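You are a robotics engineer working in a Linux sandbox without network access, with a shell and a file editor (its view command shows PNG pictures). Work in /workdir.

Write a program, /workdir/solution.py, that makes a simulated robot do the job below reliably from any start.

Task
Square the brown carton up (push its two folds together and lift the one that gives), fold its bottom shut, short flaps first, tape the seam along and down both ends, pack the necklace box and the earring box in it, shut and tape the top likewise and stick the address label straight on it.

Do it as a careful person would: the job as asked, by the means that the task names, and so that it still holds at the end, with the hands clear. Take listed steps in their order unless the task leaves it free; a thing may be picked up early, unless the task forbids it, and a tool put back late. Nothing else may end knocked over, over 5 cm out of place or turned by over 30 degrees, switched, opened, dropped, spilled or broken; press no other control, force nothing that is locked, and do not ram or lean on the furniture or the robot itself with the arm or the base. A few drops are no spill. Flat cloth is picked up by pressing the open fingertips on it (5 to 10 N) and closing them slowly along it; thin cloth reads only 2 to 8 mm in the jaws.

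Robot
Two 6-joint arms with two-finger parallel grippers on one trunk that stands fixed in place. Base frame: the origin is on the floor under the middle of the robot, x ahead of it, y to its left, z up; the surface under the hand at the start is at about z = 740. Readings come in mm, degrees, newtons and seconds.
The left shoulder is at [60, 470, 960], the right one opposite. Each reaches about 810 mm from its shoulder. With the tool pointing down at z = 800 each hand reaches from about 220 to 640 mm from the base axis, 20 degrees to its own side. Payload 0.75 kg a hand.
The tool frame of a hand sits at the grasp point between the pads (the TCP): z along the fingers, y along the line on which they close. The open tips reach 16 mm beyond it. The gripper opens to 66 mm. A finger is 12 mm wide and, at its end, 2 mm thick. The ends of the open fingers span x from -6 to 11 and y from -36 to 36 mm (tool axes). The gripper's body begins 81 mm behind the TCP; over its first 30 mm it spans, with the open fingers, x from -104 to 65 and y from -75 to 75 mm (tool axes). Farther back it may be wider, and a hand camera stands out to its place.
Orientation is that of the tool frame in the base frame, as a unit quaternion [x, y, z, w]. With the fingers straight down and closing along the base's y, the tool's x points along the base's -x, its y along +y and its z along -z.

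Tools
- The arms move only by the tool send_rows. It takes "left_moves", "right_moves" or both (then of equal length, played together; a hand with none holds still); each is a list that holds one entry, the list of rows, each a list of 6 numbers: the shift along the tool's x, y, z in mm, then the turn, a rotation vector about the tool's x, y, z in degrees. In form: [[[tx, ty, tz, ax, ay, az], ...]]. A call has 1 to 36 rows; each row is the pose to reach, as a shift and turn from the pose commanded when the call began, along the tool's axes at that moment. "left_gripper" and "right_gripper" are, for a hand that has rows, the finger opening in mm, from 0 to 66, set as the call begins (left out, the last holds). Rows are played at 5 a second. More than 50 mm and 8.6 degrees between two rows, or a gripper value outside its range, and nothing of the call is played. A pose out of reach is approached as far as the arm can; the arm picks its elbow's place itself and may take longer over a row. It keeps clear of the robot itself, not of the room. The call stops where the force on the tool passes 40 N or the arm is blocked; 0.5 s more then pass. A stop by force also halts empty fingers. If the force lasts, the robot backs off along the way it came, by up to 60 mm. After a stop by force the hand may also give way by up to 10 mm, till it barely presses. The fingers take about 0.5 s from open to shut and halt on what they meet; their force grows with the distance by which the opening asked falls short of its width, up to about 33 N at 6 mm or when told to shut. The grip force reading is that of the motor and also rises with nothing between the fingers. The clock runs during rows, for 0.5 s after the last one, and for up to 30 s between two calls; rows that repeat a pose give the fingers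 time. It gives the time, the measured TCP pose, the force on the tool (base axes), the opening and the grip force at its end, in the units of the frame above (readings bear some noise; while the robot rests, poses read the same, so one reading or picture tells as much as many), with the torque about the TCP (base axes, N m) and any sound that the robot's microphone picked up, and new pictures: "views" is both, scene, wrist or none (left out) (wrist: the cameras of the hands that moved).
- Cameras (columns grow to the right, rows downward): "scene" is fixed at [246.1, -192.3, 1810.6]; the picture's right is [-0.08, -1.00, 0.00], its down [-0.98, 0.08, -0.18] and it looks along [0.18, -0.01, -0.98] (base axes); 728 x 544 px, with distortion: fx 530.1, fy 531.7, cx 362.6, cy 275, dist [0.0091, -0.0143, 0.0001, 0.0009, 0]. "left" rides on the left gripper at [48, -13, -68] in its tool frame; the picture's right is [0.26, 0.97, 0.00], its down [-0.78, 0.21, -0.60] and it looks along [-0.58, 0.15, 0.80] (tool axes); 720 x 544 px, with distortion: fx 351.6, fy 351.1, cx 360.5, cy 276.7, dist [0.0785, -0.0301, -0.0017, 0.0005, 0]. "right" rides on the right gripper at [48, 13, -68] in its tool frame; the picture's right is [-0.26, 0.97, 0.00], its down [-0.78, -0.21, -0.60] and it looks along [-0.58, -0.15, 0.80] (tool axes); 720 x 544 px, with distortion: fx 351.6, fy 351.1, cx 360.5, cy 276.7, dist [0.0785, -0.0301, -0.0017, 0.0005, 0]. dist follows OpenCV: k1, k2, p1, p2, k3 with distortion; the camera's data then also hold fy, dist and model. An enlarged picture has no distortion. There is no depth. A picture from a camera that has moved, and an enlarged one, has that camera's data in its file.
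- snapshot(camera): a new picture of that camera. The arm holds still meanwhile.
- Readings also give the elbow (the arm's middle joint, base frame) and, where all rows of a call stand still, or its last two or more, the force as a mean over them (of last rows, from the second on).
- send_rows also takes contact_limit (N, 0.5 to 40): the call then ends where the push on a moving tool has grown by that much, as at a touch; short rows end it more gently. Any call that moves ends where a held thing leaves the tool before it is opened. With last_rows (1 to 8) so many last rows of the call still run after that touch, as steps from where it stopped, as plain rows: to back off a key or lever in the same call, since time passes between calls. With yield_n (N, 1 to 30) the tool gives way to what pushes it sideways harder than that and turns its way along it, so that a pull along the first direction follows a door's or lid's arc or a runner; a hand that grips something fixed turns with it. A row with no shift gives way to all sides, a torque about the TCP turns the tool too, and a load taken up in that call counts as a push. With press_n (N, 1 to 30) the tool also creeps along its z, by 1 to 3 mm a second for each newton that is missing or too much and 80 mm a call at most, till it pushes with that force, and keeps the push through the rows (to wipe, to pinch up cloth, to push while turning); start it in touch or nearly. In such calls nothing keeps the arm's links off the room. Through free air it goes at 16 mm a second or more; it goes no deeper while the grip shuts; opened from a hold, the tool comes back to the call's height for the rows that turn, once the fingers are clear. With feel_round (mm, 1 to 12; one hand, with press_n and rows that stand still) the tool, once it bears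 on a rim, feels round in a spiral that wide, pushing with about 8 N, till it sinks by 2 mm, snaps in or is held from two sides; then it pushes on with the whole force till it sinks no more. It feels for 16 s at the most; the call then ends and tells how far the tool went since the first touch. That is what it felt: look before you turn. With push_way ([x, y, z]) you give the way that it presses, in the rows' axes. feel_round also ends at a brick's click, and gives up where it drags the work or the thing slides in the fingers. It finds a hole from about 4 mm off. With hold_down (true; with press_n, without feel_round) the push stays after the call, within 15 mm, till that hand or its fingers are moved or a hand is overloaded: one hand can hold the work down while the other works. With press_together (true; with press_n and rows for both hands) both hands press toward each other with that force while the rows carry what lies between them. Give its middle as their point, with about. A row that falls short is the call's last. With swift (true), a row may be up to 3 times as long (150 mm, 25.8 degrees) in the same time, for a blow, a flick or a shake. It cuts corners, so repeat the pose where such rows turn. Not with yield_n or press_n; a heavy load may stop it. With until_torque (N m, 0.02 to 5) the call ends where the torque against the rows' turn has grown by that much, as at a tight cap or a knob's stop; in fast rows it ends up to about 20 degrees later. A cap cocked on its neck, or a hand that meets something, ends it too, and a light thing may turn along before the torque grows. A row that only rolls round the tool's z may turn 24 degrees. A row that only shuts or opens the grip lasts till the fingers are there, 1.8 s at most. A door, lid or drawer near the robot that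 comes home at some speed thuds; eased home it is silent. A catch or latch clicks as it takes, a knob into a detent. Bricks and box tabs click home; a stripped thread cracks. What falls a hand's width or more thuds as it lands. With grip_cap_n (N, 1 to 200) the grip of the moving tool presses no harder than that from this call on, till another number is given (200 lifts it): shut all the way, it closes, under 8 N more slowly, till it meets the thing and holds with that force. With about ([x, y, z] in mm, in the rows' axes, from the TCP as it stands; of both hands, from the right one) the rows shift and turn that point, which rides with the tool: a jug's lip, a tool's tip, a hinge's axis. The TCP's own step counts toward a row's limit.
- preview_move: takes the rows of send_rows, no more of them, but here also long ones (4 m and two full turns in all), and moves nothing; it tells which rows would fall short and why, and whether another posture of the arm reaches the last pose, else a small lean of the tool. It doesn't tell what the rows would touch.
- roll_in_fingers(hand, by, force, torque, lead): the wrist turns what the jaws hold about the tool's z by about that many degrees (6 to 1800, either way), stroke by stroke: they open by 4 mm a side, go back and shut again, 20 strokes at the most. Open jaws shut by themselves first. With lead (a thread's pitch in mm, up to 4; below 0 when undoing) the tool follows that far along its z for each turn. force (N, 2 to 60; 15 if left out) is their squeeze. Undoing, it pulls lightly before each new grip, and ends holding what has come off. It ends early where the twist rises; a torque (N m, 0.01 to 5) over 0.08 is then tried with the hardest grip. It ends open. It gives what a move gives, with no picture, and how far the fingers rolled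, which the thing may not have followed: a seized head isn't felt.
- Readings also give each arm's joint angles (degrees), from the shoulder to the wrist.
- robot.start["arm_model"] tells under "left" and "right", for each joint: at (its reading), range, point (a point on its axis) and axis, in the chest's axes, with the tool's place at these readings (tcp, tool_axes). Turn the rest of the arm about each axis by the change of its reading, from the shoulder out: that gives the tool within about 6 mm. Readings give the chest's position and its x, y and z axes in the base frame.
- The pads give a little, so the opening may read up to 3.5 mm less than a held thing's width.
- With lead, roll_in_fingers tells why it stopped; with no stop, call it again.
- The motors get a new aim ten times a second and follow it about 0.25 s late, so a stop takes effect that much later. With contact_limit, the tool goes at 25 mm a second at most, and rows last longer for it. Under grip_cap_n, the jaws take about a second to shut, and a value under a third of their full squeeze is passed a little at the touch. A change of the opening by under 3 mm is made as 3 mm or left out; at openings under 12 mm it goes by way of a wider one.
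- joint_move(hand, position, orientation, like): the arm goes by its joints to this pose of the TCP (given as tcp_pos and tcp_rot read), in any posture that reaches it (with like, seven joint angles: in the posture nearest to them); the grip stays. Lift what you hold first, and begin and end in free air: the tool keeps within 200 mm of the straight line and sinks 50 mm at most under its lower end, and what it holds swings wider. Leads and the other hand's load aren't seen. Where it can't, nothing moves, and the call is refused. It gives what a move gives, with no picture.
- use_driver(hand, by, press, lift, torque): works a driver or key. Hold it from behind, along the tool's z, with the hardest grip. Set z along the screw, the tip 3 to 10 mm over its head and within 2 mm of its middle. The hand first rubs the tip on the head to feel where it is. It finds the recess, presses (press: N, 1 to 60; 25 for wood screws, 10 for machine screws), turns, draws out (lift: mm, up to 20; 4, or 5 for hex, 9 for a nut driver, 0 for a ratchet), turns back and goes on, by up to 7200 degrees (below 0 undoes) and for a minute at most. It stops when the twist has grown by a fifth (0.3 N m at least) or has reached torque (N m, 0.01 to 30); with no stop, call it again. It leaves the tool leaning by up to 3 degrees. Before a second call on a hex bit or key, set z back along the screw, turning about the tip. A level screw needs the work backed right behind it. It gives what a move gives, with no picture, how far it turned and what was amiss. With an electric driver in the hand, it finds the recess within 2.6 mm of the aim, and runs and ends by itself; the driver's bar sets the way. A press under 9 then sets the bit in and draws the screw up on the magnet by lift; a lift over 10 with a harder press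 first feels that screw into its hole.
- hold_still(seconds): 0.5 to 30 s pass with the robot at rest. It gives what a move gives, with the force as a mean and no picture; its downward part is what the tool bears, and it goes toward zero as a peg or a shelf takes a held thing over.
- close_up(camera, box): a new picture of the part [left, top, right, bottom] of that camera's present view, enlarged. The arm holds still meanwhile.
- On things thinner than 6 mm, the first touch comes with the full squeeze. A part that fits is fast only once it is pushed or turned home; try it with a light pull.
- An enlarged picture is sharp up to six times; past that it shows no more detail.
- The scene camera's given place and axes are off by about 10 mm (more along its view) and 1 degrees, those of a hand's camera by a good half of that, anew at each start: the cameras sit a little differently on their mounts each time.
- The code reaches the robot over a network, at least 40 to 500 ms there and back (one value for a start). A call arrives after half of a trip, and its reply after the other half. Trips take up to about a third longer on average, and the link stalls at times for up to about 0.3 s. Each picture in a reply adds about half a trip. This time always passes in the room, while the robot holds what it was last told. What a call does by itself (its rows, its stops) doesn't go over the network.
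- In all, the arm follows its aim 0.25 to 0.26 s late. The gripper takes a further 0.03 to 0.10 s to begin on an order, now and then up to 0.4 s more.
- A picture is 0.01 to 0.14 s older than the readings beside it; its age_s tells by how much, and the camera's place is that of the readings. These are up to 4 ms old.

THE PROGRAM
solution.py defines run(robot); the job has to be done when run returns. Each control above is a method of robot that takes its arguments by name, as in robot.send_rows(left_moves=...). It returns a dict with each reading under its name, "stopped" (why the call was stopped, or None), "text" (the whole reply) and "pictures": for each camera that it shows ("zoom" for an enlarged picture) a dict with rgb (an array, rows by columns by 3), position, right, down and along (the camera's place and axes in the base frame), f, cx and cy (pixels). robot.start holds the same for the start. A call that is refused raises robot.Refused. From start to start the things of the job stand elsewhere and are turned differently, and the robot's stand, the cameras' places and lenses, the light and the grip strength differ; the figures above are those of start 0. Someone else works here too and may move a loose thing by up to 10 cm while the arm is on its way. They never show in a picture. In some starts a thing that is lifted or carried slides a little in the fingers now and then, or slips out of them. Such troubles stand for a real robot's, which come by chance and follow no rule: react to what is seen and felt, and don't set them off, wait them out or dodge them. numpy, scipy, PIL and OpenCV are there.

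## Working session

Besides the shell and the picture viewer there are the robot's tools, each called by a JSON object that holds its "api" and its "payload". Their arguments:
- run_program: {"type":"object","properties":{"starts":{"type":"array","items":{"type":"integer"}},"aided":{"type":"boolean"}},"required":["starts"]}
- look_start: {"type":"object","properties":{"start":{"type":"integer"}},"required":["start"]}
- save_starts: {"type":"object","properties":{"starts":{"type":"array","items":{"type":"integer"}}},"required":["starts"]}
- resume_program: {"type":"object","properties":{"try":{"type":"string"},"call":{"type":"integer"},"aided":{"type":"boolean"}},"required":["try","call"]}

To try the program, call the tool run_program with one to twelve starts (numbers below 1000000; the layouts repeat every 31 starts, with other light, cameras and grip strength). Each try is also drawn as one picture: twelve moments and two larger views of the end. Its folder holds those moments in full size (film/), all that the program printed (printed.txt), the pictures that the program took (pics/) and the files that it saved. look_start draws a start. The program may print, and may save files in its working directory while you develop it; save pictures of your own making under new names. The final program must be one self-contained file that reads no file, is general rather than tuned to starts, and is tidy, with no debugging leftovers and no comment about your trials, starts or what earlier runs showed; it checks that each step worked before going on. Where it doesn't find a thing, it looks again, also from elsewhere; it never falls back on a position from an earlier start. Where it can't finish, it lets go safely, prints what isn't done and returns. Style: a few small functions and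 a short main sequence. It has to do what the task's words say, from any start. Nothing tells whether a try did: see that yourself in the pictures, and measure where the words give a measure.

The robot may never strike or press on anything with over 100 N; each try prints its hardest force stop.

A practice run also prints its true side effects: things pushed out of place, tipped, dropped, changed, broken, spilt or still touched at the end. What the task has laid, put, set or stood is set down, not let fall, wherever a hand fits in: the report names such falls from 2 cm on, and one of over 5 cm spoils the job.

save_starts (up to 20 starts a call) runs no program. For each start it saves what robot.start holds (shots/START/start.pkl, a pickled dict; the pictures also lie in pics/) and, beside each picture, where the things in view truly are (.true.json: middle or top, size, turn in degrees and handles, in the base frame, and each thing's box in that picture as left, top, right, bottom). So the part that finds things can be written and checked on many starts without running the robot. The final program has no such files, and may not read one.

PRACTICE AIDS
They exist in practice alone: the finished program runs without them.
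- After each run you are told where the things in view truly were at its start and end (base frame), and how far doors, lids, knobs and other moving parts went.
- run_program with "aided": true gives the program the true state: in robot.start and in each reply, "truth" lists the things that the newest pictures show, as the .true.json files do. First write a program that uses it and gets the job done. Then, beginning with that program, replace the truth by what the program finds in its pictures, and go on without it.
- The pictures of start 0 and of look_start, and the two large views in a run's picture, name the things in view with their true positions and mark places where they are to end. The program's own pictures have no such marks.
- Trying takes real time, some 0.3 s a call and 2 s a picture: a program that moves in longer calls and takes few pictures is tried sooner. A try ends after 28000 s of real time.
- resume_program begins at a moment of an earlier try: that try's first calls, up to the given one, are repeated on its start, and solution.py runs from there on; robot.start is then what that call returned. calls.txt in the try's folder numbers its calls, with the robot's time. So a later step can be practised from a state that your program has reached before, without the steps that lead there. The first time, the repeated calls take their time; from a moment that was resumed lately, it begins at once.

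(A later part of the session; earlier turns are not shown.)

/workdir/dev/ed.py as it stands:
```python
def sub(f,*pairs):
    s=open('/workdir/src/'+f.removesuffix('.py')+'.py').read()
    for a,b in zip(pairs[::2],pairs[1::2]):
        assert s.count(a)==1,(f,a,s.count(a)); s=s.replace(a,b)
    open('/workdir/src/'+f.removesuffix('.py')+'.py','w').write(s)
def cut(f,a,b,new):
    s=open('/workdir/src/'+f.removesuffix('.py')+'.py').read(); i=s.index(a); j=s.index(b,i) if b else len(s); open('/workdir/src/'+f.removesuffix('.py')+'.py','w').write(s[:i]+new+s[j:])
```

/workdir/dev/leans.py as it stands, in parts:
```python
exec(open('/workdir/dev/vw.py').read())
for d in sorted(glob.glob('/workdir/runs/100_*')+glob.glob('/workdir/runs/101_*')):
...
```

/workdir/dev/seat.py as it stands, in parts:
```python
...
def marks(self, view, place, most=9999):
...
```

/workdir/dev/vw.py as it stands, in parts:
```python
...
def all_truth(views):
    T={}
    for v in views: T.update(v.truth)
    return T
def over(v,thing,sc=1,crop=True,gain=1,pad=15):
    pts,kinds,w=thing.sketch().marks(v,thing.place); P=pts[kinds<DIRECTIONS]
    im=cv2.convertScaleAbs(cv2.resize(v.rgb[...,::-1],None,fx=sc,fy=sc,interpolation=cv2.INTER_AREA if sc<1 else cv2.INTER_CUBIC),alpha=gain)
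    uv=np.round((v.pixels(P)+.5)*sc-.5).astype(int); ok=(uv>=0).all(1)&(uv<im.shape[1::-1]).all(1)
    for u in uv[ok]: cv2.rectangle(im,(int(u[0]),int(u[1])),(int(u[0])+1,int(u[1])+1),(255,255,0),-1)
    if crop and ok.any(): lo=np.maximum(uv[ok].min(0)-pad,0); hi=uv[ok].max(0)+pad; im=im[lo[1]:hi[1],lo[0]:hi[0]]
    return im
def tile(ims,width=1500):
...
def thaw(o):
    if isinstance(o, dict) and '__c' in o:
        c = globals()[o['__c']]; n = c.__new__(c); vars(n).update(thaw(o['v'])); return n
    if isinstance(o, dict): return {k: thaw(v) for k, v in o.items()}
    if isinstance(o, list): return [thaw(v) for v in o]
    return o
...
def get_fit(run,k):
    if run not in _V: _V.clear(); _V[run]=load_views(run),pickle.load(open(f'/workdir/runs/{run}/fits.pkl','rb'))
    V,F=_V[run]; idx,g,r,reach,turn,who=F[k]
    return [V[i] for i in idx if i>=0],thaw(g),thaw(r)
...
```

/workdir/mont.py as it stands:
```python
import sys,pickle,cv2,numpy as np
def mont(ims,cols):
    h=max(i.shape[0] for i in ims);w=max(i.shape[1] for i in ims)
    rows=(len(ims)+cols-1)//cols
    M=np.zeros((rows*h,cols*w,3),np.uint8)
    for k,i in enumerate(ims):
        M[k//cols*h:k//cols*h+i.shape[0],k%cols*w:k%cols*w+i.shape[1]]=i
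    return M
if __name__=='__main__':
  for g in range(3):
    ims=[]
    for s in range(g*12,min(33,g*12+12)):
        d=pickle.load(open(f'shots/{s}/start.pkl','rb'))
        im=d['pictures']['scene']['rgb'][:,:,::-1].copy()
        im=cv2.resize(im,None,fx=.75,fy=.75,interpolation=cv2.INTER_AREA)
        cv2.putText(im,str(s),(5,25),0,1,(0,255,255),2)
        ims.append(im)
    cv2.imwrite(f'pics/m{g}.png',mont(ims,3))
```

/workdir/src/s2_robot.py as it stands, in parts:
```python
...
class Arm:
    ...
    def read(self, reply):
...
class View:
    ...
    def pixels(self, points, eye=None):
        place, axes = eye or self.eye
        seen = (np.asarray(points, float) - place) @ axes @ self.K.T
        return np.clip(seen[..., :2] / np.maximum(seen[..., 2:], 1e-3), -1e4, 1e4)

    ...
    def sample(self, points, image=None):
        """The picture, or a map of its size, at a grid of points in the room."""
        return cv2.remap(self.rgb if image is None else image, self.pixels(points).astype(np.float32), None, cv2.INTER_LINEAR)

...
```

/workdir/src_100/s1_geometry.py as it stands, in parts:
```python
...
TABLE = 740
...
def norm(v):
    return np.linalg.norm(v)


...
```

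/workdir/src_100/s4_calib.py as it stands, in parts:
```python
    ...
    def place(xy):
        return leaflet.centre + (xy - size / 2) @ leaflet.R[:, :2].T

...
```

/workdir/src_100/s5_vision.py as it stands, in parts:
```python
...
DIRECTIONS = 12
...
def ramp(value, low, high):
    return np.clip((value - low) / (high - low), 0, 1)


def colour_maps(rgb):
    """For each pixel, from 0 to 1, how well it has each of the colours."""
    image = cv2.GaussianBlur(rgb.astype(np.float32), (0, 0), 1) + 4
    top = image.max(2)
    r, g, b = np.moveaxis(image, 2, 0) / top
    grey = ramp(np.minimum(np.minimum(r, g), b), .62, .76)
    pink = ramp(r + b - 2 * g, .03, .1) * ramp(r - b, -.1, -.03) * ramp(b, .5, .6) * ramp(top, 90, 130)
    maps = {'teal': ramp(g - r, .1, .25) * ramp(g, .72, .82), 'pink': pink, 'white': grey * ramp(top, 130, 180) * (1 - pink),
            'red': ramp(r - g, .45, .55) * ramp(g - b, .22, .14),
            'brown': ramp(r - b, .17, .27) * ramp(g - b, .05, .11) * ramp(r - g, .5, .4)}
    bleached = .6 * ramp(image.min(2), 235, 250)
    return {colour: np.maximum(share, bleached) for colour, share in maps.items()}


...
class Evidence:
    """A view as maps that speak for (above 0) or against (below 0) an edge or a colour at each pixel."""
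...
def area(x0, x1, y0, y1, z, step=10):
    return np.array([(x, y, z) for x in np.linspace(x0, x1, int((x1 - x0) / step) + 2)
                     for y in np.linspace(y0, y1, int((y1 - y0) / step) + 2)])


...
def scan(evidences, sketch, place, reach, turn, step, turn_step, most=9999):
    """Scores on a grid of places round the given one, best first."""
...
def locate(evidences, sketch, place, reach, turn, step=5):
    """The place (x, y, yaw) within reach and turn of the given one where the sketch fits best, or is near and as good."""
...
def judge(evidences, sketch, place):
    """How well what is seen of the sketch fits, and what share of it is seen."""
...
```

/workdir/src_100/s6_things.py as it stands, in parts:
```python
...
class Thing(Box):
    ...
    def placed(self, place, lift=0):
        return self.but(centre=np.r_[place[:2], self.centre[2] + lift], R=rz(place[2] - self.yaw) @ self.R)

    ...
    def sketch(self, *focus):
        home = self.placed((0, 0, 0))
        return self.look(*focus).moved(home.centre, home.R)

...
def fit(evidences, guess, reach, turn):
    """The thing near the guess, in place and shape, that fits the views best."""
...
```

```bash
cd /workdir; cat > /tmp/a.py <<'E'
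exec(open('dev/vw.py').read())
vs,g,r=get_fit('101_start41',7)
print(r.name, r.place)
ims=[]
for k in (7,9):
    vs,g,r=get_fit('101_start41',k)
    for v in vs:
        uv=v.pixels(r.centre[None])[0].astype(int); print(k,v.camera,uv,v.size)
        im=v.rgb[...,::-1]
        cm=colour_maps(v.rgb)['pink']
        a=cv2.resize(im,None,fx=.5,fy=.5); b=cv2.resize(np.repeat((cm*255).astype(np.uint8)[...,None],3,2),None,fx=.5,fy=.5)
        ims+=[a,b]
        top=area(-25,25,-15,15,17)@r.R.T+r.centre
        s=v.sample(top).astype(float); print('  top',np.median(s,0), 'all',np.median(v.rgb.reshape(-1,3),0))
tile(ims)
E
python3 /tmp/a.py
```

```text
earring box [377.9 291.1   1.9]
7 right [390 290] [720 546]Traceback (most recent call last):
  File "/tmp/a.py", line 14, in <module>
    s=v.sample(top).astype(float); print('  top',np.median(s,0), 'all',np.median(v.rgb.reshape(-1,3),0))
      ~~~~~~~~^^^^^
  File "/workdir/src/s2_robot.py", line 215, in sample
    return cv2.remap(self.rgb if image is None else image, self.pixels(points).astype(np.float32), None, cv2.INTER_LINEAR)
           ~~~~~~~~~^^^^^^^^^^^^^^^^^^^^^^^^^^^^^^^^^^^^^^^^^^^^^^^^^^^^^^^^^^^^^^^^^^^^^^^^^^^^^^^^^^^^^^^^^^^^^^^^^^^^^^
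cv2.error: OpenCV(4.12.0) /io/opencv/modules/imgproc/src/imgwarp.cpp:1821: error: (-215:Assertion failed) ((map1.type() == CV_32FC2 || map1.type() == CV_16SC2) && map2.empty()) || (map1.type() == CV_32FC1 && map2.type() == CV_32FC1) in function 'remap'
```

View /workdir/pics/a.png

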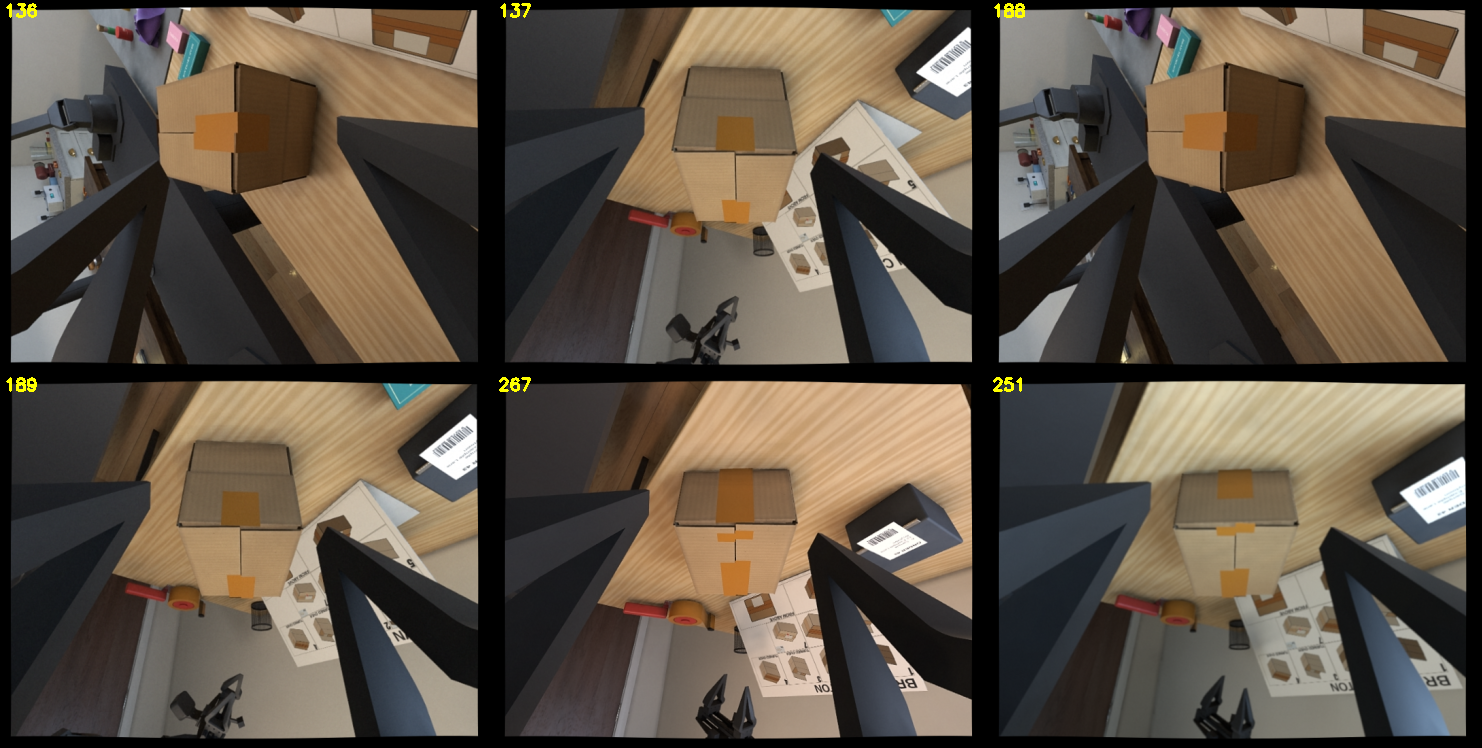

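```bash
cd /workdir; sed -i 's/s=v.sample(top).astype(float)/s=v.sample(top[None])[0].astype(float)/' /tmp/a.py; python3 /tmp/a.py
```

```text
earring box [377.9 291.1   1.9]
7 right [390 290] [720 546]
  top [255. 255. 255.] all [240. 216. 200.]
7 scene [375 264] [728 543]
  top [255. 253. 251.] all [203. 172. 154.]
9 right [401 310] [720 546]
  top [255. 255. 255.] all [214. 192. 177.]
9 left [370 261] [720 546]
  top [247. 242. 253.] all [146. 149. 132.]
9 scene [366 265] [728 543]
  top [74. 63. 60.] all [116.  96.  85.]
```

View /workdir/pics/a.png

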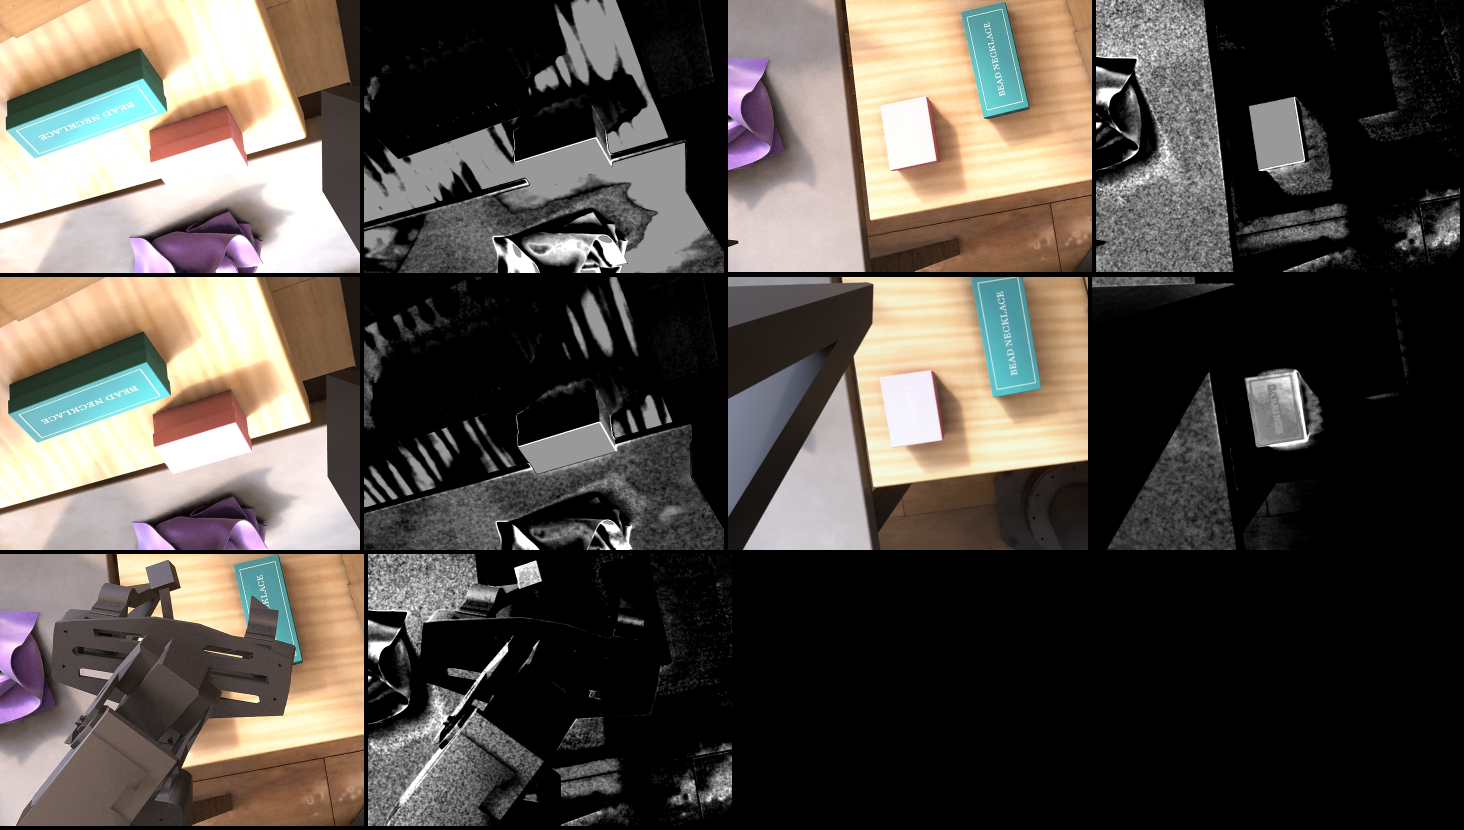

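```bash
cd /workdir; ls runs | tail -30; cat > /tmp/a.py <<'E'
exec(open('dev/vw.py').read())
import os
np.set_printoptions(precision=2)
for d in sorted(glob.glob('runs/10[01]_start*')):
    run=os.path.basename(d)
    F=pickle.load(open(d+'/fits.pkl','rb'))
    ks=[k for k,f in enumerate(F) if thaw(f[2]).name=='earring box']
    out=[]
    for k in ks[1:2]:
        vs,g,r=get_fit(run,k)
        for v in vs:
            sk=r.sketch(); pts,kinds,w=sk.marks(v,r.place)
            P=pts[kinds>=DIRECTIONS]; top=P[P[:,2]>TABLE+32]; side=P[P[:,2]<TABLE+30]
            f=lambda Q: np.median(v.sample(Q[None])[0].astype(float)+4,0) if len(Q) else np.ones(3)
            t,s=f(top),f(side)
            out.append(f'{v.camera[0]} top {t.max():.0f} {t/t.max()} side {s.max():.0f} {s/s.max()}')
        q=judge([Evidence(v) for v in vs],r.sketch(),r.place)
    print(run,'%.2f'%q[0],' | '.join(out))
E
python3 /tmp/a.py
```

```text
096_start24
097_start12
098_start12
099_start12
099_start14
099_start19
100_start0
100_start1
100_start11
100_start12
100_start16
100_start17
100_start19
100_start21
100_start24
100_start27
100_start5
100_start9
101_start19
101_start24
101_start33
101_start34
101_start35
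101_start37
101_start38
101_start39
101_start41
101_start44
101_start45
101_start46
100_start0 0.87 r top 239 [1.   0.77 0.91] side 122 [1.   0.64 0.62] | s top 248 [1.   0.78 0.9 ] side 135 [1.   0.66 0.65]
100_start1 0.87 r top 246 [1.   0.72 0.81] side 142 [1.   0.63 0.67] | l top 4 [1. 1. 1.] side 4 [1. 1. 1.] | s top 245 [1.   0.73 0.82] side 148 [1.   0.64 0.68]
100_start11 0.87 r top 257 [1.   0.84 0.99] side 117 [1.   0.64 0.64] | s top 250 [1.   0.77 0.9 ] side 126 [1.   0.75 0.87]
100_start12 0.61 r top 258 [1.   0.95 1.  ] side 136 [1.   0.58 0.5 ] | s top 258 [1.   0.86 0.93] side 134 [1.   0.56 0.48]
100_start16 0.81 r top 233 [1.   0.77 0.86] side 110 [1.   0.6  0.57] | s top 256 [1.   0.75 0.85] side 126 [1.   0.62 0.62]
100_start17 0.76 r top 259 [1.   0.81 0.96] side 130 [1.   0.77 0.83] | s top 223 [1.   0.76 0.9 ] side 123 [1.   0.75 0.72]
100_start19 0.82 r top 222 [1.   0.74 0.8 ] side 123 [1.   0.63 0.61] | l top 236 [1.   0.69 0.74] side 4 [1. 1. 1.] | s top 244 [1.   0.75 0.82] side 152 [1.   0.65 0.7 ]
100_start21 0.74 r top 240 [1.   0.73 0.79] side 130 [1.   0.6  0.55] | l top 250 [1.   0.69 0.75] side 4 [1. 1. 1.] | s top 238 [1.   0.72 0.78] side 130 [1.   0.63 0.57]
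100_start24 0.68 r top 211 [1.   0.77 0.86] side 101 [1.   0.66 0.64] | s top 208 [1.   0.75 0.84] side 92 [1.   0.64 0.62]
100_start27 0.57 r top 258 [1.   0.91 1.  ] side 108 [1.   0.59 0.57] | s top 254 [1.   0.94 0.97] side 128 [1.   0.58 0.58]
100_start5 0.82 r top 254 [1.   0.82 0.94] side 160 [1.   0.64 0.61] | s top 236 [1.   0.78 0.88] side 116 [1.   0.65 0.64]
100_start9 0.74 r top 258 [1.   0.98 1.  ] side 136 [1.   0.61 0.58] | l top 224 [1.   0.84 0.95] side 4 [1. 1. 1.] | s top 247 [1.   0.83 0.93] side 216 [1.   0.76 0.88]
101_start19 0.79 r top 222 [1.   0.74 0.8 ] side 122 [1.   0.63 0.61] | l top 235 [1.   0.69 0.75] side 4 [1. 1. 1.] | s top 243 [1.   0.75 0.82] side 244 [1.   0.75 0.83]
101_start24 0.65 r top 191 [1.   0.76 0.86] side 89 [1.   0.65 0.64] | s top 209 [1.   0.75 0.84] side 100 [1.   0.64 0.62]
101_start33 0.68 r top 258 [1.   0.76 0.82] side 122 [1.   0.55 0.47] | s top 256 [1.   0.82 0.89] side 131 [1.   0.58 0.51]
101_start34 0.88 r top 252 [1.   0.82 0.91] side 139 [1.   0.63 0.6 ] | s top 241 [1.   0.83 0.91] side 144 [1.   0.66 0.66]
101_start35 0.78 r top 254 [1.   0.73 0.84] side 124 [1.   0.6  0.58] | s top 240 [1.   0.72 0.79] side 124 [1.   0.57 0.52]
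101_start37 0.81 r top 238 [1.   0.74 0.84] side 117 [1.   0.71 0.76] | s top 215 [1.   0.75 0.87] side 158 [1.   0.75 0.84]
101_start38 0.83 r top 44 [1.   0.91 0.94] side 95 [1.   0.59 0.55] | s top 232 [1.   0.73 0.82] side 108 [1.   0.62 0.59]
101_start39 0.72 r top 212 [1.   0.7  0.78] side 92 [1.   0.64 0.66] | l top 204 [1.   0.72 0.78] side 4 [1. 1. 1.] | s top 210 [1.   0.77 0.88] side 95 [1.   0.68 0.75]
101_start41 0.22 r top 259 [1. 1. 1.] side 188 [1.   0.56 0.49] | s top 258 [1.   0.99 0.98] side 148 [1.   0.65 0.52]
101_start44 0.87 r top 258 [1.   0.84 1.  ] side 117 [1.   0.69 0.72] | s top 248 [1.   0.75 0.86] side 128 [1.   0.63 0.64]
101_start45 0.81 r top 201 [1.   0.73 0.79] side 97 [1.   0.58 0.53] | s top 196 [1.   0.71 0.76] side 124 [1.   0.67 0.68]
101_start46 0.72 r top 54 [1.   0.76 0.65] side 98 [1.   0.66 0.63] | s top 250 [1.   0.89 0.96] side 100 [1.   0.63 0.6 ]
```

```bash
cd /workdir; python3 - <<'E'
exec(open('dev/ed.py').read())
sub('s5_vision',"""    pink = ramp(r + b - 2 * g, .03, .1) * ramp(r - b, -.1, -.03) * ramp(b, .5, .6) * ramp(top, 90, 130)
""","""    rosy = r + b - 2 * g
    pink = ramp(rosy, .03, .1) * ramp(r - b, -.1, -.03) * ramp(b + .6 * np.minimum(rosy, .25), .52, .6) * ramp(top + 160 * rosy, 105, 145)
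""")
E
cat > /tmp/a.py <<'E'
exec(open('dev/vw.py').read())
import os
np.set_printoptions(precision=2)
for d in sorted(glob.glob('runs/10[01]_start*')):
    run=os.path.basename(d)
    F=pickle.load(open(d+'/fits.pkl','rb'))
    ks=[k for k,f in enumerate(F) if thaw(f[2]).name=='earring box']
    out=[]
    for k in ks[:4]:
        vs,g,r=get_fit(run,k)
        ev=[Evidence(v) for v in vs]
        q=judge(ev,r.sketch(),r.place); s='%.2f'%q[0]
        if k==ks[0]:
            n=fit(ev,g[0],200,90); s+=' (moved %.1f)'%norm(n.place[:2]-r.place[:2])
            rows=scan(ev,r.sketch(),g[0].place,(200,200),90,5,10,360); rows=rows[np.linalg.norm(rows[:,:2]-r.place[:2],axis=1)>60]
            p=locate(ev,r.sketch(),rows[0,:3],5,5); s+=' false %.2f %s'%(judge(ev,r.sketch(),p)[0],p.round())
        out.append(s)
    print(run,' | '.join(out),flush=True)
E
OMP_NUM_THREADS=1 python3 /tmp/a.py
```

```text
100_start0 0.66 (moved 0.0) false 0.01 [353. 122.  82.] | 0.90 | 0.91 | 0.87
100_start1 0.68 (moved 0.0) false -0.17 [240. 342.   1.] | 0.91 | 0.92 | 0.91
100_start11 0.71 (moved 0.9) false 0.65 [310. 257.  93.] | 0.93 | 0.90 | 0.86
100_start12 0.48 (moved 1.4) false 0.06 [525. 162.  75.] | 0.79 | 0.77 | 0.16
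100_start16 0.75 (moved 2.0) false 0.10 [495. 155. -96.] | 0.93 | 0.36 | 0.40
100_start17 0.68 (moved 6.1) false 0.03 [340. 139.  78.] | 0.83 | 0.10 | 0.17
100_start19 0.75 (moved 1.2) false -0.30 [315. 258. -89.] | 0.88 | 0.81 | 0.74
100_start21 0.71 (moved 0.3) false -0.05 [503.  87.  70.] | 0.85 | 0.36 | 0.24
100_start24 0.61 (moved 4.4) false -0.22 [576. 220.  14.] | 0.80 | 0.79 | 0.60
100_start27 0.34 (moved 16.2) false -0.10 [217. 425.   0.] | 0.70 | 0.45 | 0.72
100_start5 0.65 (moved 0.0) false 0.07 [436. 209.  71.] | 0.91 | 0.49 | 0.41
100_start9 0.55 (moved 0.0) false -0.16 [427. 113.  86.] | 0.78 | 0.87 | 0.90
101_start19 0.74 (moved 0.0) false -0.29 [314. 259.  91.] | 0.86 | 0.85 | 0.82
101_start24 0.61 (moved 3.4) false -0.22 [576. 220.  14.] | 0.77 | 0.80 | 0.80
101_start33 0.73 (moved 0.3) false 0.10 [296. 127.  85.] | 0.91 | 0.43 | 0.39
101_start34 0.70 (moved 0.0) false -0.12 [342. 150.  36.] | 0.90 | 0.32 | 0.31
101_start35 0.73 (moved 0.7) false -0.03 [352. 167.  79.] | 0.89 | 0.43 | 0.47
101_start37 0.70 (moved 0.6) false 0.02 [315. 244.  85.] | 0.87 | 0.85 | 0.92
101_start38 0.77 (moved 0.4) false -0.08 [293. 272.  13.] | 0.92 | 0.83 | 0.78
101_start39 0.77 (moved 0.0) false -0.15 [509. 166. -26.] | 0.88 | 0.85 | 0.72
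101_start41 0.33 (moved 0.6) false 0.16 [390. 396.  15.] | 0.39 | 0.32 | 0.42
101_start44 0.50 (moved 0.0) false -0.11 [355. 276.   0.] | 0.92 | 0.95 | 0.91
101_start45 0.72 (moved 0.6) false -0.13 [440. 169.  83.] | 0.92 | 0.21 | 0.36
101_start46 0.65 (moved 0.0) false -0.18 [383. 306.   7.] | 0.83 | 0.84 | 0.87
```

```bash
cd /workdir; cat > /tmp/a.py <<'E'
exec(open('dev/vw.py').read())
run='100_start11'
F=pickle.load(open('runs/'+run+'/fits.pkl','rb'))
ks=[k for k,f in enumerate(F) if thaw(f[2]).name=='earring box']
vs,g,r=get_fit(run,ks[0]); print(r.place,g[0].place, all_truth(vs).get('earring box'))
n=r.placed((310,257,93))
ims=[over(v,t,2,pad=80) for v in vs for t in (r,n)]
tile(ims)
E
python3 /tmp/a.py; grep -n "def find_item" -A22 src/s8_a_carton.py
```

```text
[415.6 328.8  41.2] [497. 182.   0.] {'name': 'earring box', 'centre': [421.0, 330.0, 757.0], 'size': [50.0, 70.0, 34.0], 'yaw': 130.0, 'tilt': 0, 'foot_top_z': [740.0, 774.0]}
208:def find_item(job, item):
209-    """See whether a box lies in the carton, or else where."""
210-    open_top = job.carton.lower[0]
211-    if not (open_top and shows_on_floor(job, item.colour)):
212-        inside = job.find(item).seen_from(job.carton.centre, job.carton.R).centre
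213-        if not open_top or (np.abs(inside) > job.carton.half).any():
214-            return
215-    job.packed.add(item.name)
216-    job.things.pop(item.name, None)
217-
218-
219-# ---------------------------------------------------------------- squaring the carton and standing it up
220-
221-def drag_flat(job, share=1):
222-    """Slide the flat carton to its place under two pressing fingertips, or as far as they reach."""
223-    bot, force = job.bot, 7
224-
225-    def press(carton, hand, x, z, dip, roll, height=0, force=0):
226-        point = np.r_[carton.at(x, 0, z)[:2], TABLE + 10 + height]
227-        return tip_at(point, aimed(heading(job.carton.at(x, 0, z) - shoulder(hand)), dip, roll), Z * force)
228-
229-    def way(carton):
230-        return blend(carton, job.squaring_place, np.linspace(0, share, 4))
```

View /workdir/pics/a.png

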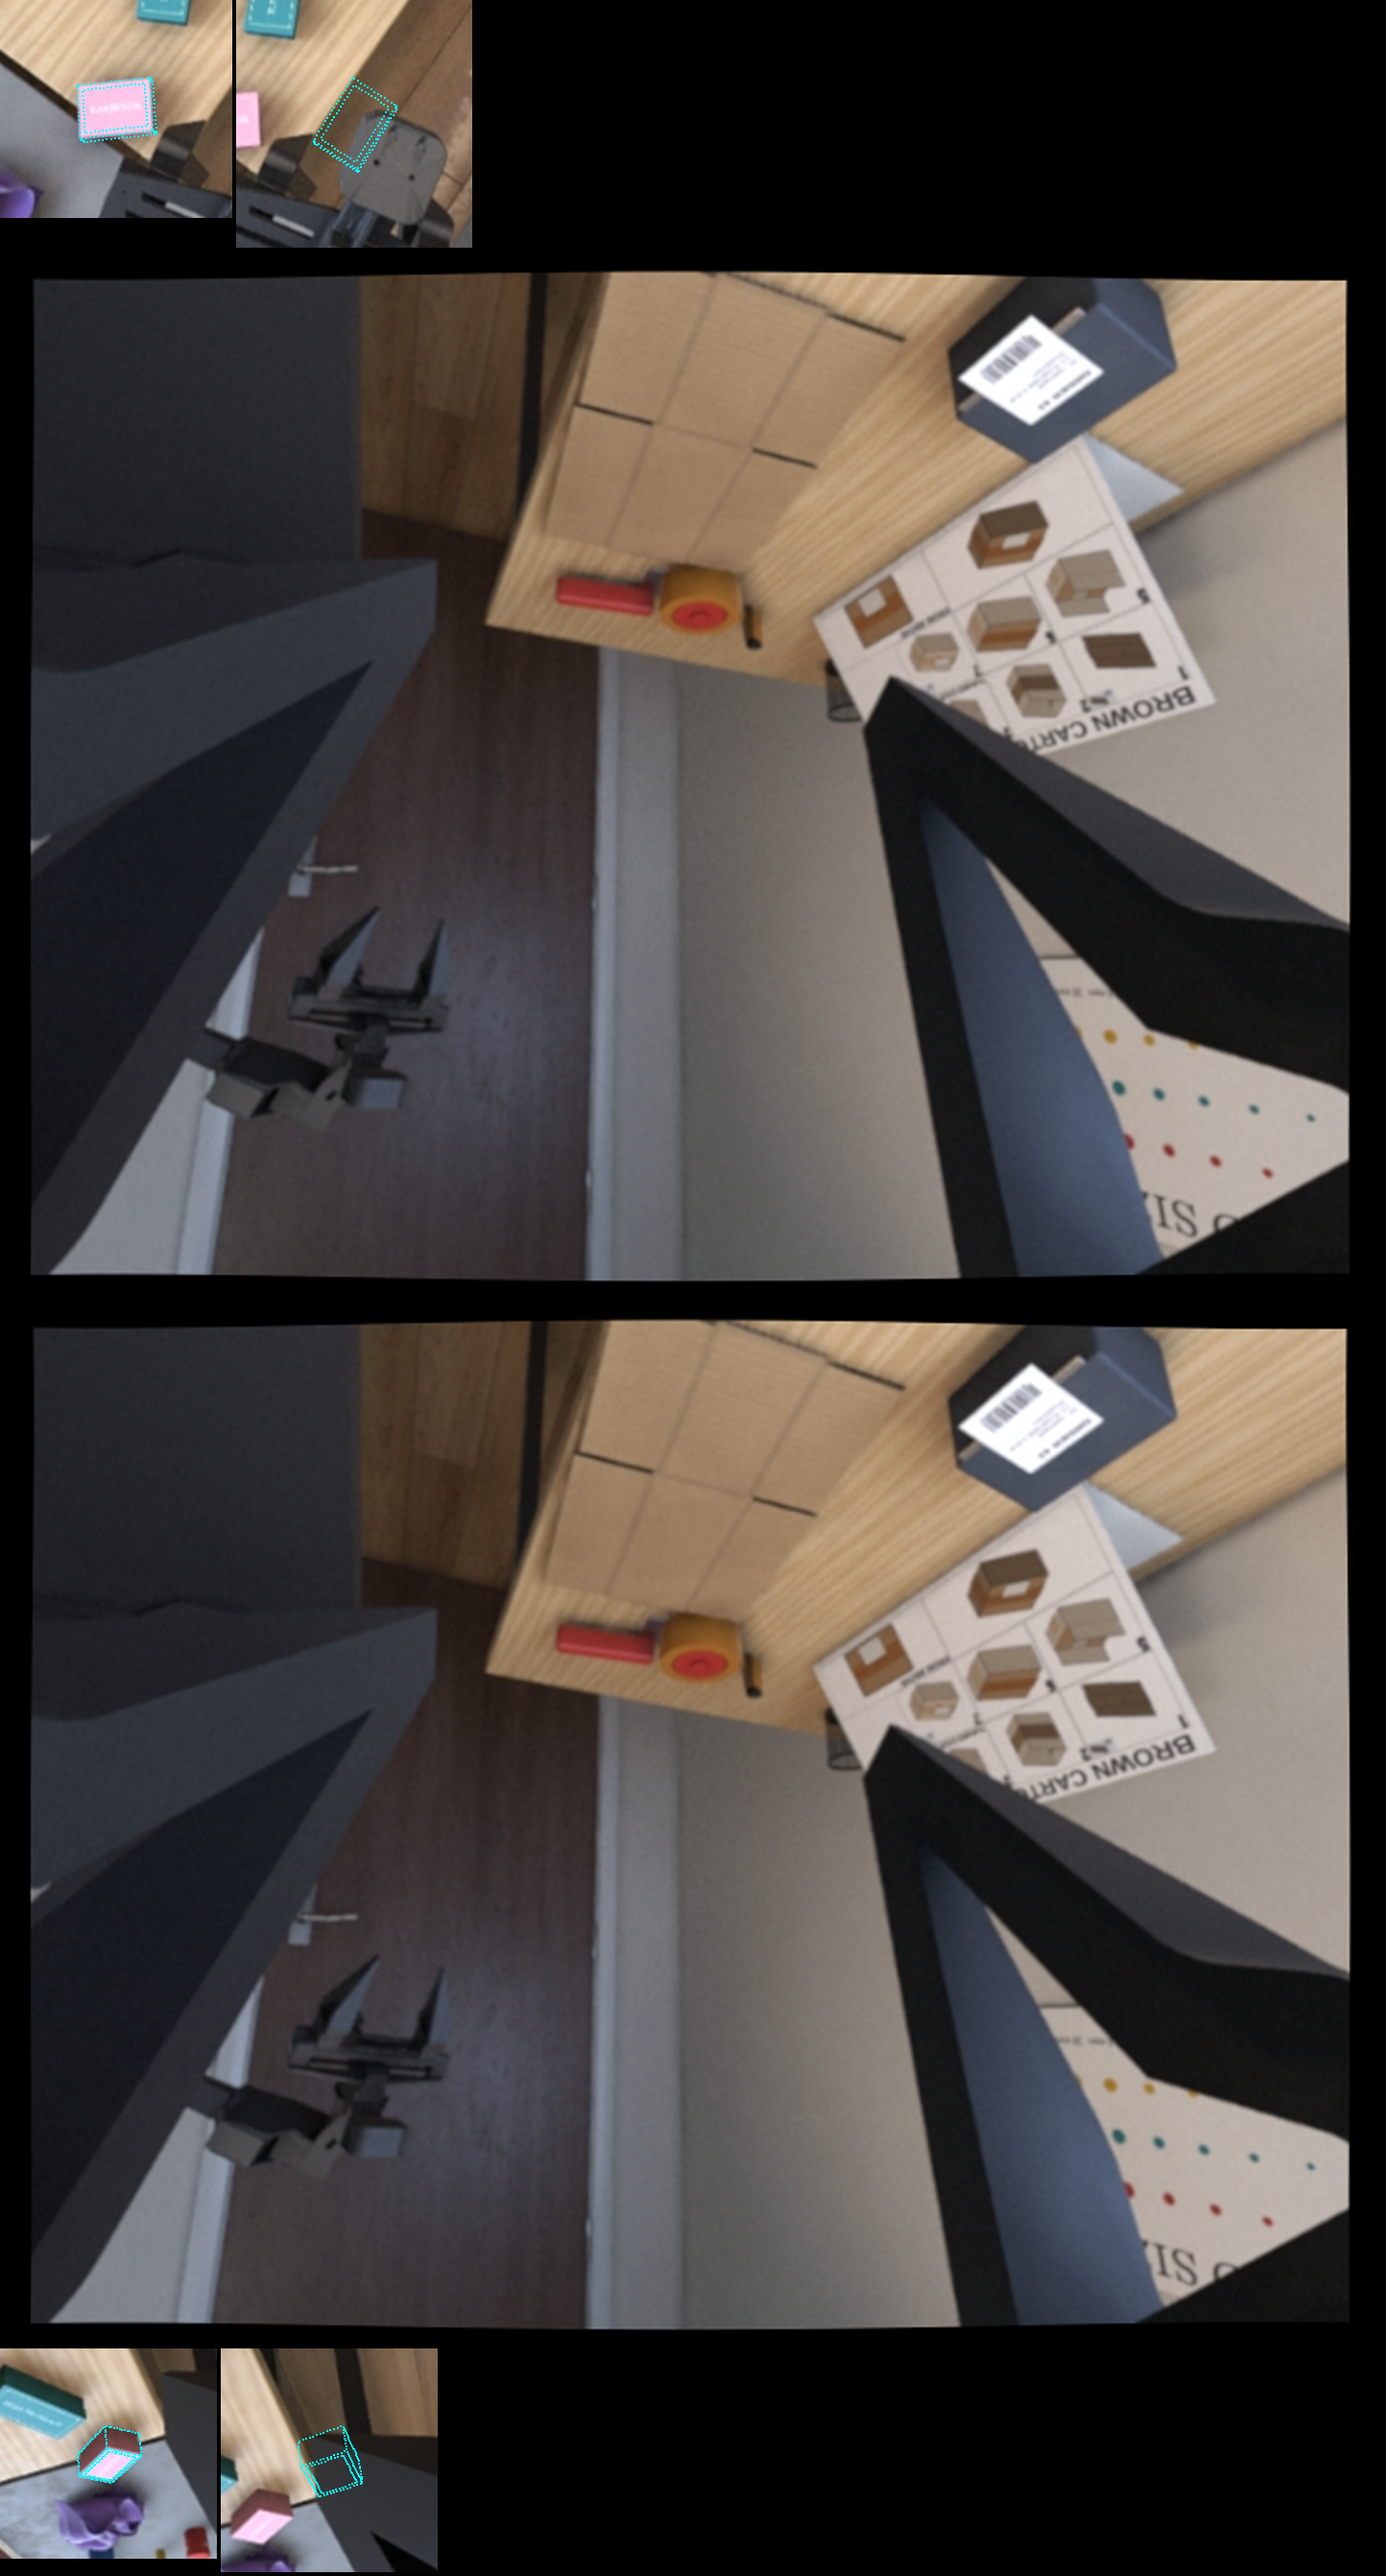

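```bash
cd /workdir; sed -n 1,217p src/s8_a_carton.py; cat src/dv_hooks.py src/dv_b1.py
```

```text
# ---------------------------------------------------------------- where to work

SWINGS = (-12, 0, 12, 24)


def clearance(things, room):
    return gaps(skin([box for thing in things for box in thing.boxes()], 40), room).min()


def elbow_room(hand, pose, opening, room, touching=False):
    """How far a hand in the pose keeps from the room, less what it lacks in reach and in its joints' play."""
    return max((min(30, clearances(hand, q, opening, room, None, touching).min()) - lack(q[2], 30)
                - 3 * lack(min(joint_margin(q), q[4] - 10), 12) for q in postures(hand, *pose[:2])[:1]), default=-99)


def blend(thing, place, shares=(0, .33, .66, 1), lift=0):
    """The thing on its way to a place."""
    step = np.r_[place[:2] - thing.place[:2], wrap(place[2] - thing.yaw)]
    return [thing.placed(thing.place + step * share, lift) for share in shares]


def near(thing, place, within, turn):
    return norm(thing.place[:2] - place[:2]) < within and abs(wrap(thing.yaw - place[2])) < turn


def cheapest(cost, ideal, weights, *ranges):
    """The place (x, y, yaw) from the ranges with the least sum of its cost and its weighted distance from the ideal."""
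    places = np.array(list(itertools.product(*ranges)), float)
    distances, best = np.abs(places - ideal) @ weights, (np.inf, None)
    for k in np.argsort(distances):
        if distances[k] < best[0]:
            best = min(best, (distances[k] + cost(places[k]), k))
    return places[best[1]]


def choose_places(job):
    """Places for squaring the carton, for folding and taping it, for turning it over and for raising the tape gun."""
    flat, gun = job.carton, job.things['tape gun']
    job.gun_rest = gun.placed((job.front + 250, job.left_edge - 925, 0))
    stays = job.things['label feeder'].boxes() + job.gun_rest.boxes() + [job.leaflet]
    erect = flat.but(shear=90, R=np.eye(3)).resting()
    turns = somersault(erect.folded(range(4), 90), erect.place)

    def squaring(place):
        carton = flat.placed(place)
        left = min(3 * lack(min(elbow_room('left', anchor(carton, swing, 18, 0, up), 0, stays + [PLATFORM]) for up in (0, 50)), 12)
                   + 2 * overstretch('left', anchor(carton, swing, 0, 0), 52) for swing in SWINGS[:3])
        return (left + 3 * lack(elbow_room('right', notch(carton, 2, 12), 66, stays), 12) + 4 * lack(clearance([carton, sheared(carton, 135)], stays), 20)
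                + 2 * lack(anchor(carton, 0, 0, 0)[0][0], job.front + 30) + 2 * lack(place[0], job.front + 100)
                + 2 * lack(720, norm(carton.at(-150, 0, 100)[:2] - shoulder('left')[:2])))

    def working(place):
        return 3 * lack(clearance([erect.placed(place)], stays), 40) + 3 * lack(place[0], job.front + 70)

    def packing(place):
        return working(place) + 4 * lack(622, norm(place[:2] - shoulder('left')[:2]))

    def turning(place):
        steps = [step.placed(place) for step in turns[::2]]
        hands = [elbow_room(hand, spindle(step, hand, 1, 0, 20), 66 * (hand == 'right'), stays) for hand in SIDE for step in steps[::5]]
        return 3 * lack(clearance(steps, stays), 25) + 3 * lack(min(hands), 10) + 3 * lack(place[0], job.front + 55)

    def raising(place):
        return 4 * lack(clearance([gun.placed(place)], [job.leaflet]), 25) + lack(place[0], job.front + 150)

    job.squaring_place = cheapest(squaring, (465, -200, -90), (.4, .1, .6), range(405, 501, 15), range(-360, -60, 10), range(-100, -59, 10))
    if near(flat, np.array([462, -220, -88]), 150, 13) and 425 < flat.place[0] < 500 and squaring(flat.place) < 10:
        job.squaring_place = flat.place
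    job.bottom_place = cheapest(working, (395, -85, -50), (1, .7, 4), range(355, 446, 10), range(-145, -20, 10), (-58, -50))
    job.top_place = cheapest(packing, (395, -40, -50), (1, .7, 4), range(345, 446, 10), range(-100, 0, 10), (-58, -50))
    job.turning_place = cheapest(turning, (410, -90, -86), (1, .3, 3), range(365, 456, 15), range(-210, -20, 15), (-86, -78))
    job.raising_place = cheapest(raising, (470, -460, 32), (1, 1, 1), range(410, 531, 15), range(-520, -440, 20), [32])
    square, turned = flat.placed(job.squaring_place), [step.placed(job.turning_place) for step in turns]
    hands = [('left', anchor(square, 6, 10, 0), 0), ('right', notch(square, 2, 12), 66),
             ('left', spindle(turned[-1], 'left', 1, 0, 20), 0), ('right', spindle(turned[-1], 'right', 1, 0, 20), 66)]
    cartons = blend(flat, job.squaring_place)[1:] + [sheared(square, 135)] + turned
    boxes = [box for hand, pose, opening in hands for q in postures(hand, *pose[:2])[:1] for box in arm_boxes(hand, q, opening)]
    job.keep_out = ([box.grown(15) for box in boxes + [box for carton in cartons for box in carton.boxes()]]
                    + [erect.placed(place).grown(45) for place in (job.bottom_place, job.top_place, job.turning_place)])


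# ---------------------------------------------------------------- the two small boxes

def item_grip(item, height=0, lean=16):
    return item.at(-4, 0, item.half[2] - 1 + height), item.R @ aimed(0, 90 - lean)


def pick_item(job, name, leans=(16,)):
    """Take a box by its long sides. Close to the label the hand tilts away, and the box follows as the fingers shut."""
    bot = job.bot

    def gripped(item, turn, tilt):
        return item.but(centre=item.centre + Z * abs(tilt) / 5, R=item.R @ rz(turn) @ rx(tilt))

    def best(item, *tilts):
        options = {(turn, tilt, lean): [item_grip(gripped(item, turn, tilt), height, lean) for height in (70, 28, 0)]
                   for turn in (0, 180) for tilt in tilts for lean in leans}
        return Plan('left', options, 66, job.room(name), cost=lambda _, tilt, lean: (lean + abs(tilt)) / 2)

    def planner(item):
        with suppress(NoWay):
            upright = best(item, 0)
            if clearances('left', upright.joints[-1], 66, job.things['label feeder'].boxes()).min() > 2:
                return [upright]
        return [best(item, 0, 15, -15)]

    item, plan = engage(job, name, planner)
    bot.go('left', plan.poses[1])
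    bot.settle('left')
    moved = job.measure(item).seen_from(item.centre, item.R)
    if (np.abs(moved.place) > (18, 9, 6)).any():
        raise Lost(f'the {name} has moved')
    bot.go('left', plan.poses[2], speed=8)
    bot.grip('left', 0, 12)
    if abs(bot.left.opening + 1 - 2 * item.half[1]) > 5:
        raise Trouble(f'the {name} is not between the fingers')
    del job.things[name]
    bot.left.held = gripped(item, *plan.key[:2]).seen_from(*bot.left.pose)
    rise(bot, ['left'], 70)
    if bot.left.opening < 15:
        raise Dropped(f'the {name} has slid out of the fingers')


def holding(held, thing, height=0):
    """Tool pose that brings what is held to where the thing is, or above it."""
    R = thing.R @ held.R.T
    return thing.centre + Z * height - R @ held.centre, R


def set_item_down(job):
    """Stand the box that the left hand holds on a free part of the table."""
    bot, held = job.bot, job.bot.left.held
    item = held.but(centre=Z * (TABLE + held.half[2]), R=np.eye(3))
    room = job.room()
    things = [box for thing in job.things.values() for box in thing.boxes()]

    def cost(place):
        there = item.placed(place)
        corners = there.skin()
        tight = (lack(clearance([there], job.keep_out), 5) + lack(clearance([there, item.placed(place, 60)], things), 25)
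                 + lack(corners[:, 0].min(), job.front - 8) + lack(job.left_edge + 15, corners[:, 1].max()))
        return 4 * tight + 2 * lack(min(elbow_room('left', pose, 66, room, True) for pose in (item_grip(there), holding(held, there))), 8)

    item = item.placed(cheapest(cost, (job.front + 110, job.left_edge - 50, -45), (.05, .05, .02),
                                range(job.front + 20, 660, 20), range(0, job.left_edge, 15), (45, 0, -45, -90, -135)))
    plan = Plan('left', {(): [holding(held, item, height) for height in (70, 20, 0)]}, 50, room)
    travel(bot, 'left', plan.joints[0], room)
    bot.go('left', plan.poses[1])
    bot.settle('left')
    bot.go('left', plan.poses[2], speed=5)
    bot.grip('left', 66)
    bot.left.held = None
    if not near(leave(job, ['left'], item), item.place, 25, 20):
        raise Lost(f'the {item.name} does not stand where it was set')


def clear_the_way(job):
    """Move the tape gun and the small boxes aside if they lie where the carton or the hands will need room."""
    if clearance([job.things['tape gun']], job.keep_out) < 0:
        bring_gun(job, job.gun_rest.place)
    job.gun_rest = job.things['tape gun']
    for name in sorted((item.name for item in ITEMS), key=lambda name: -job.things[name].centre[1]):
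        if clearance([job.things[name]], job.keep_out) < -4:
            pick_item(job, name, (16, 32, 45))
            set_item_down(job)


def pack_item(job, name, side):
    """Lay a box in the carton beside the seam. It goes in tilted, so that the gripper clears the flaps."""
    bot = job.bot
    pick_item(job, name)
    held = bot.left.held

    def inside(carton):
        height = 2 * CARD + 1 + held.half[1] * sin(16) + held.half[2] * cos(16)
        return held.but(centre=carton.at(0, side * 29, height - TOP), R=carton.R @ rx(side * 16))

    def planner(carton):
        p, R = holding(held, inside(carton))
        poses = [(p + Z * 185, R @ ry(-14))] + [(p + Z * height, R) for height in (120, 40, 0)]
        return [Plan('left', {(): poses}, 50, job.room())]

    carton, plan = engage(job, 'carton', planner)
    bot.go('left', plan.poses[1])
    bot.settle('left')
    bot.go('left', *plan.poses[2:], speed=8)
    bot.grip('left', 60)
    bot.left.held = None
    p, R = plan.poses[-1]
    bot.go('left', (p - R[:, 2] * 15, R), plan.poses[2], plan.poses[0], speed=10)
    job.withdraw()
    find_item(job, held.placed(job.measure(carton).place))
    if name not in job.packed:
        raise Lost(f'the {name} is not in the carton')


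def shows_on_floor(job, colour):
    """Whether a fair patch of the colour is seen inside the carton."""
    carton = job.carton
    floor = carton.centre + area(-90, 90, -60, 60, 2 * CARD + 30 - TOP, 4) @ carton.R.T
    for view in (evidence.view for evidence in job.look_at(carton)):
        points = floor[in_sight(view.eye[0], floor, carton.boxes())]
        if len(points) and (view.sample(points[None], colour_maps(view.rgb)[colour]) > .8).sum() * 16 > 700:
            return True
    return False


def find_item(job, item):
    """See whether a box lies in the carton, or else where."""
    open_top = job.carton.lower[0]
    if not (open_top and shows_on_floor(job, item.colour)):
        inside = job.find(item).seen_from(job.carton.centre, job.carton.R).centre
        if not open_top or (np.abs(inside) > job.carton.half).any():
            return
    job.packed.add(item.name)
    job.things.pop(item.name, None)

# ---- DEV HOOKS
import pickle, time, copy, traceback, os
np.set_printoptions(precision=1, suppress=True, linewidth=200)
class Log:
    def __init__(self, robot):
        self.robot = robot; self.start = robot.start; self.Refused = robot.Refused; self.n = 0; self.truth = {}; self.t = robot.start.get('t', 0); self.views = []
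        self.took(robot.start)
    def took(self, r):
        if 'truth' in r: self.last = {t['name'].replace('brown carton ', ''): t for t in r['truth']}; self.truth.update(self.last)
        if r.get('t'): self.t = r['t']
    def __getattr__(self, name):
        def f(**kw):
            try: r = getattr(self.robot, name)(**kw)
            finally: self.n += 1
            self.took(r); self.reply = r
            if r.get('stopped'): print(f'  STOP {self.t:.0f}s call {self.n}', str(r['stopped'])[:90])
            if 'short' in r['text']: print(f'  SHORT {self.t:.0f}s call {self.n}', [l[:150] for l in r['text'].split('\n') if 'short' in l])
            return r
        return f
_view = Bot.view
def _logged_view(self, camera='scene', box=None):
    v = _view(self, camera, box); log = self.robot
    if isinstance(log, Log):
        d = dict(vars(v)); d['rgb'] = None; d.update(truth=copy.deepcopy(getattr(log, 'last', {})), zoom=box is not None, call=log.n, tag=getattr(log, 'tag', ''), t=log.t)
        log.views.append(d); v.index = len(log.views)-1
    return v
Bot.view = _logged_view
def dump_views(log): pickle.dump(log.views, open('views.pkl', 'wb'))
_lift = lift_fold
def lift_fold(bot, left, right, angles, *a):
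    _lift(bot, left, right, angles, *a)
    if angles[-1] in (15, 31):
        bot.view(); T = bot.robot.last; w = T.get('left wall') or T.get('right wall') or {}
        note(bot.robot, '    sq', angles[-1], a, w.get('now'), T.get('brown carton', {}).get('centre'), 'give %.1f' % (norm(bot.left.pose[0] - bot.right.pose[0]) - norm(bot.left.aim[0] - bot.right.aim[0])),
             'felt %.1f %.1f' % (bot.left.felt, bot.right.felt), *(f'{h[0]}e{a.pose[0]-a.aim[0]}' for h, a in bot.arms.items()))
_call = Bot.call
def call(self, control, **k):
    r = _call(self, control, **k)
    if control == 'send_rows':
        for h in SIDE:
            f = norm(r.get(h + '_wrist_force', 0))
            if f > 29: note(self.robot, '    force', h, round(f), 'J3', round(self.arms[h].q[2]), [c for c in callers() if c not in ('play', 'follow', 'go', 'roll', 'call')][:2])
    return r
Bot.call = call
_fit_errors = fit_errors
def fit_errors(first, matches, middle):
    r = _fit_errors(first, matches, middle)
    if len(matches) > 2:
        note(THE_LOG, '    calib', ''.join(v.camera[0] for v, _, _ in matches), 'miss %.2f' % r[2], r[1].centre, *(np.round(np.concatenate(r[0][h]), 2).tolist() for h in SIDE), r[0]['scene'],
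             'moved', [round(float(norm(forward(v.camera, v.q)[1].T @ (v.told[0] - forward(v.camera, v.q)[0]) - camera_mount(v.camera)[0])), 1) for v, _, _ in matches[:-1]])
    return r
_follow = Bot.follow
def follow(self, paths, **k):
    _follow(self, paths, **k); f = sys._getframe(1)
    if f.f_code.co_name == 'move' and f.f_locals.get('force'):
        c = f.f_locals['part'][-1]
        note(self.robot, '    clasp', len(f.f_locals['part']), 'gap %.1f' % f.f_locals['gap'], 'slack %.1f' % np.mean([SIDE[h] * (a.pose[0] - a.aim[0]) @ c.R[:, 0] for h, a in self.arms.items()]))
Bot.follow = follow
```

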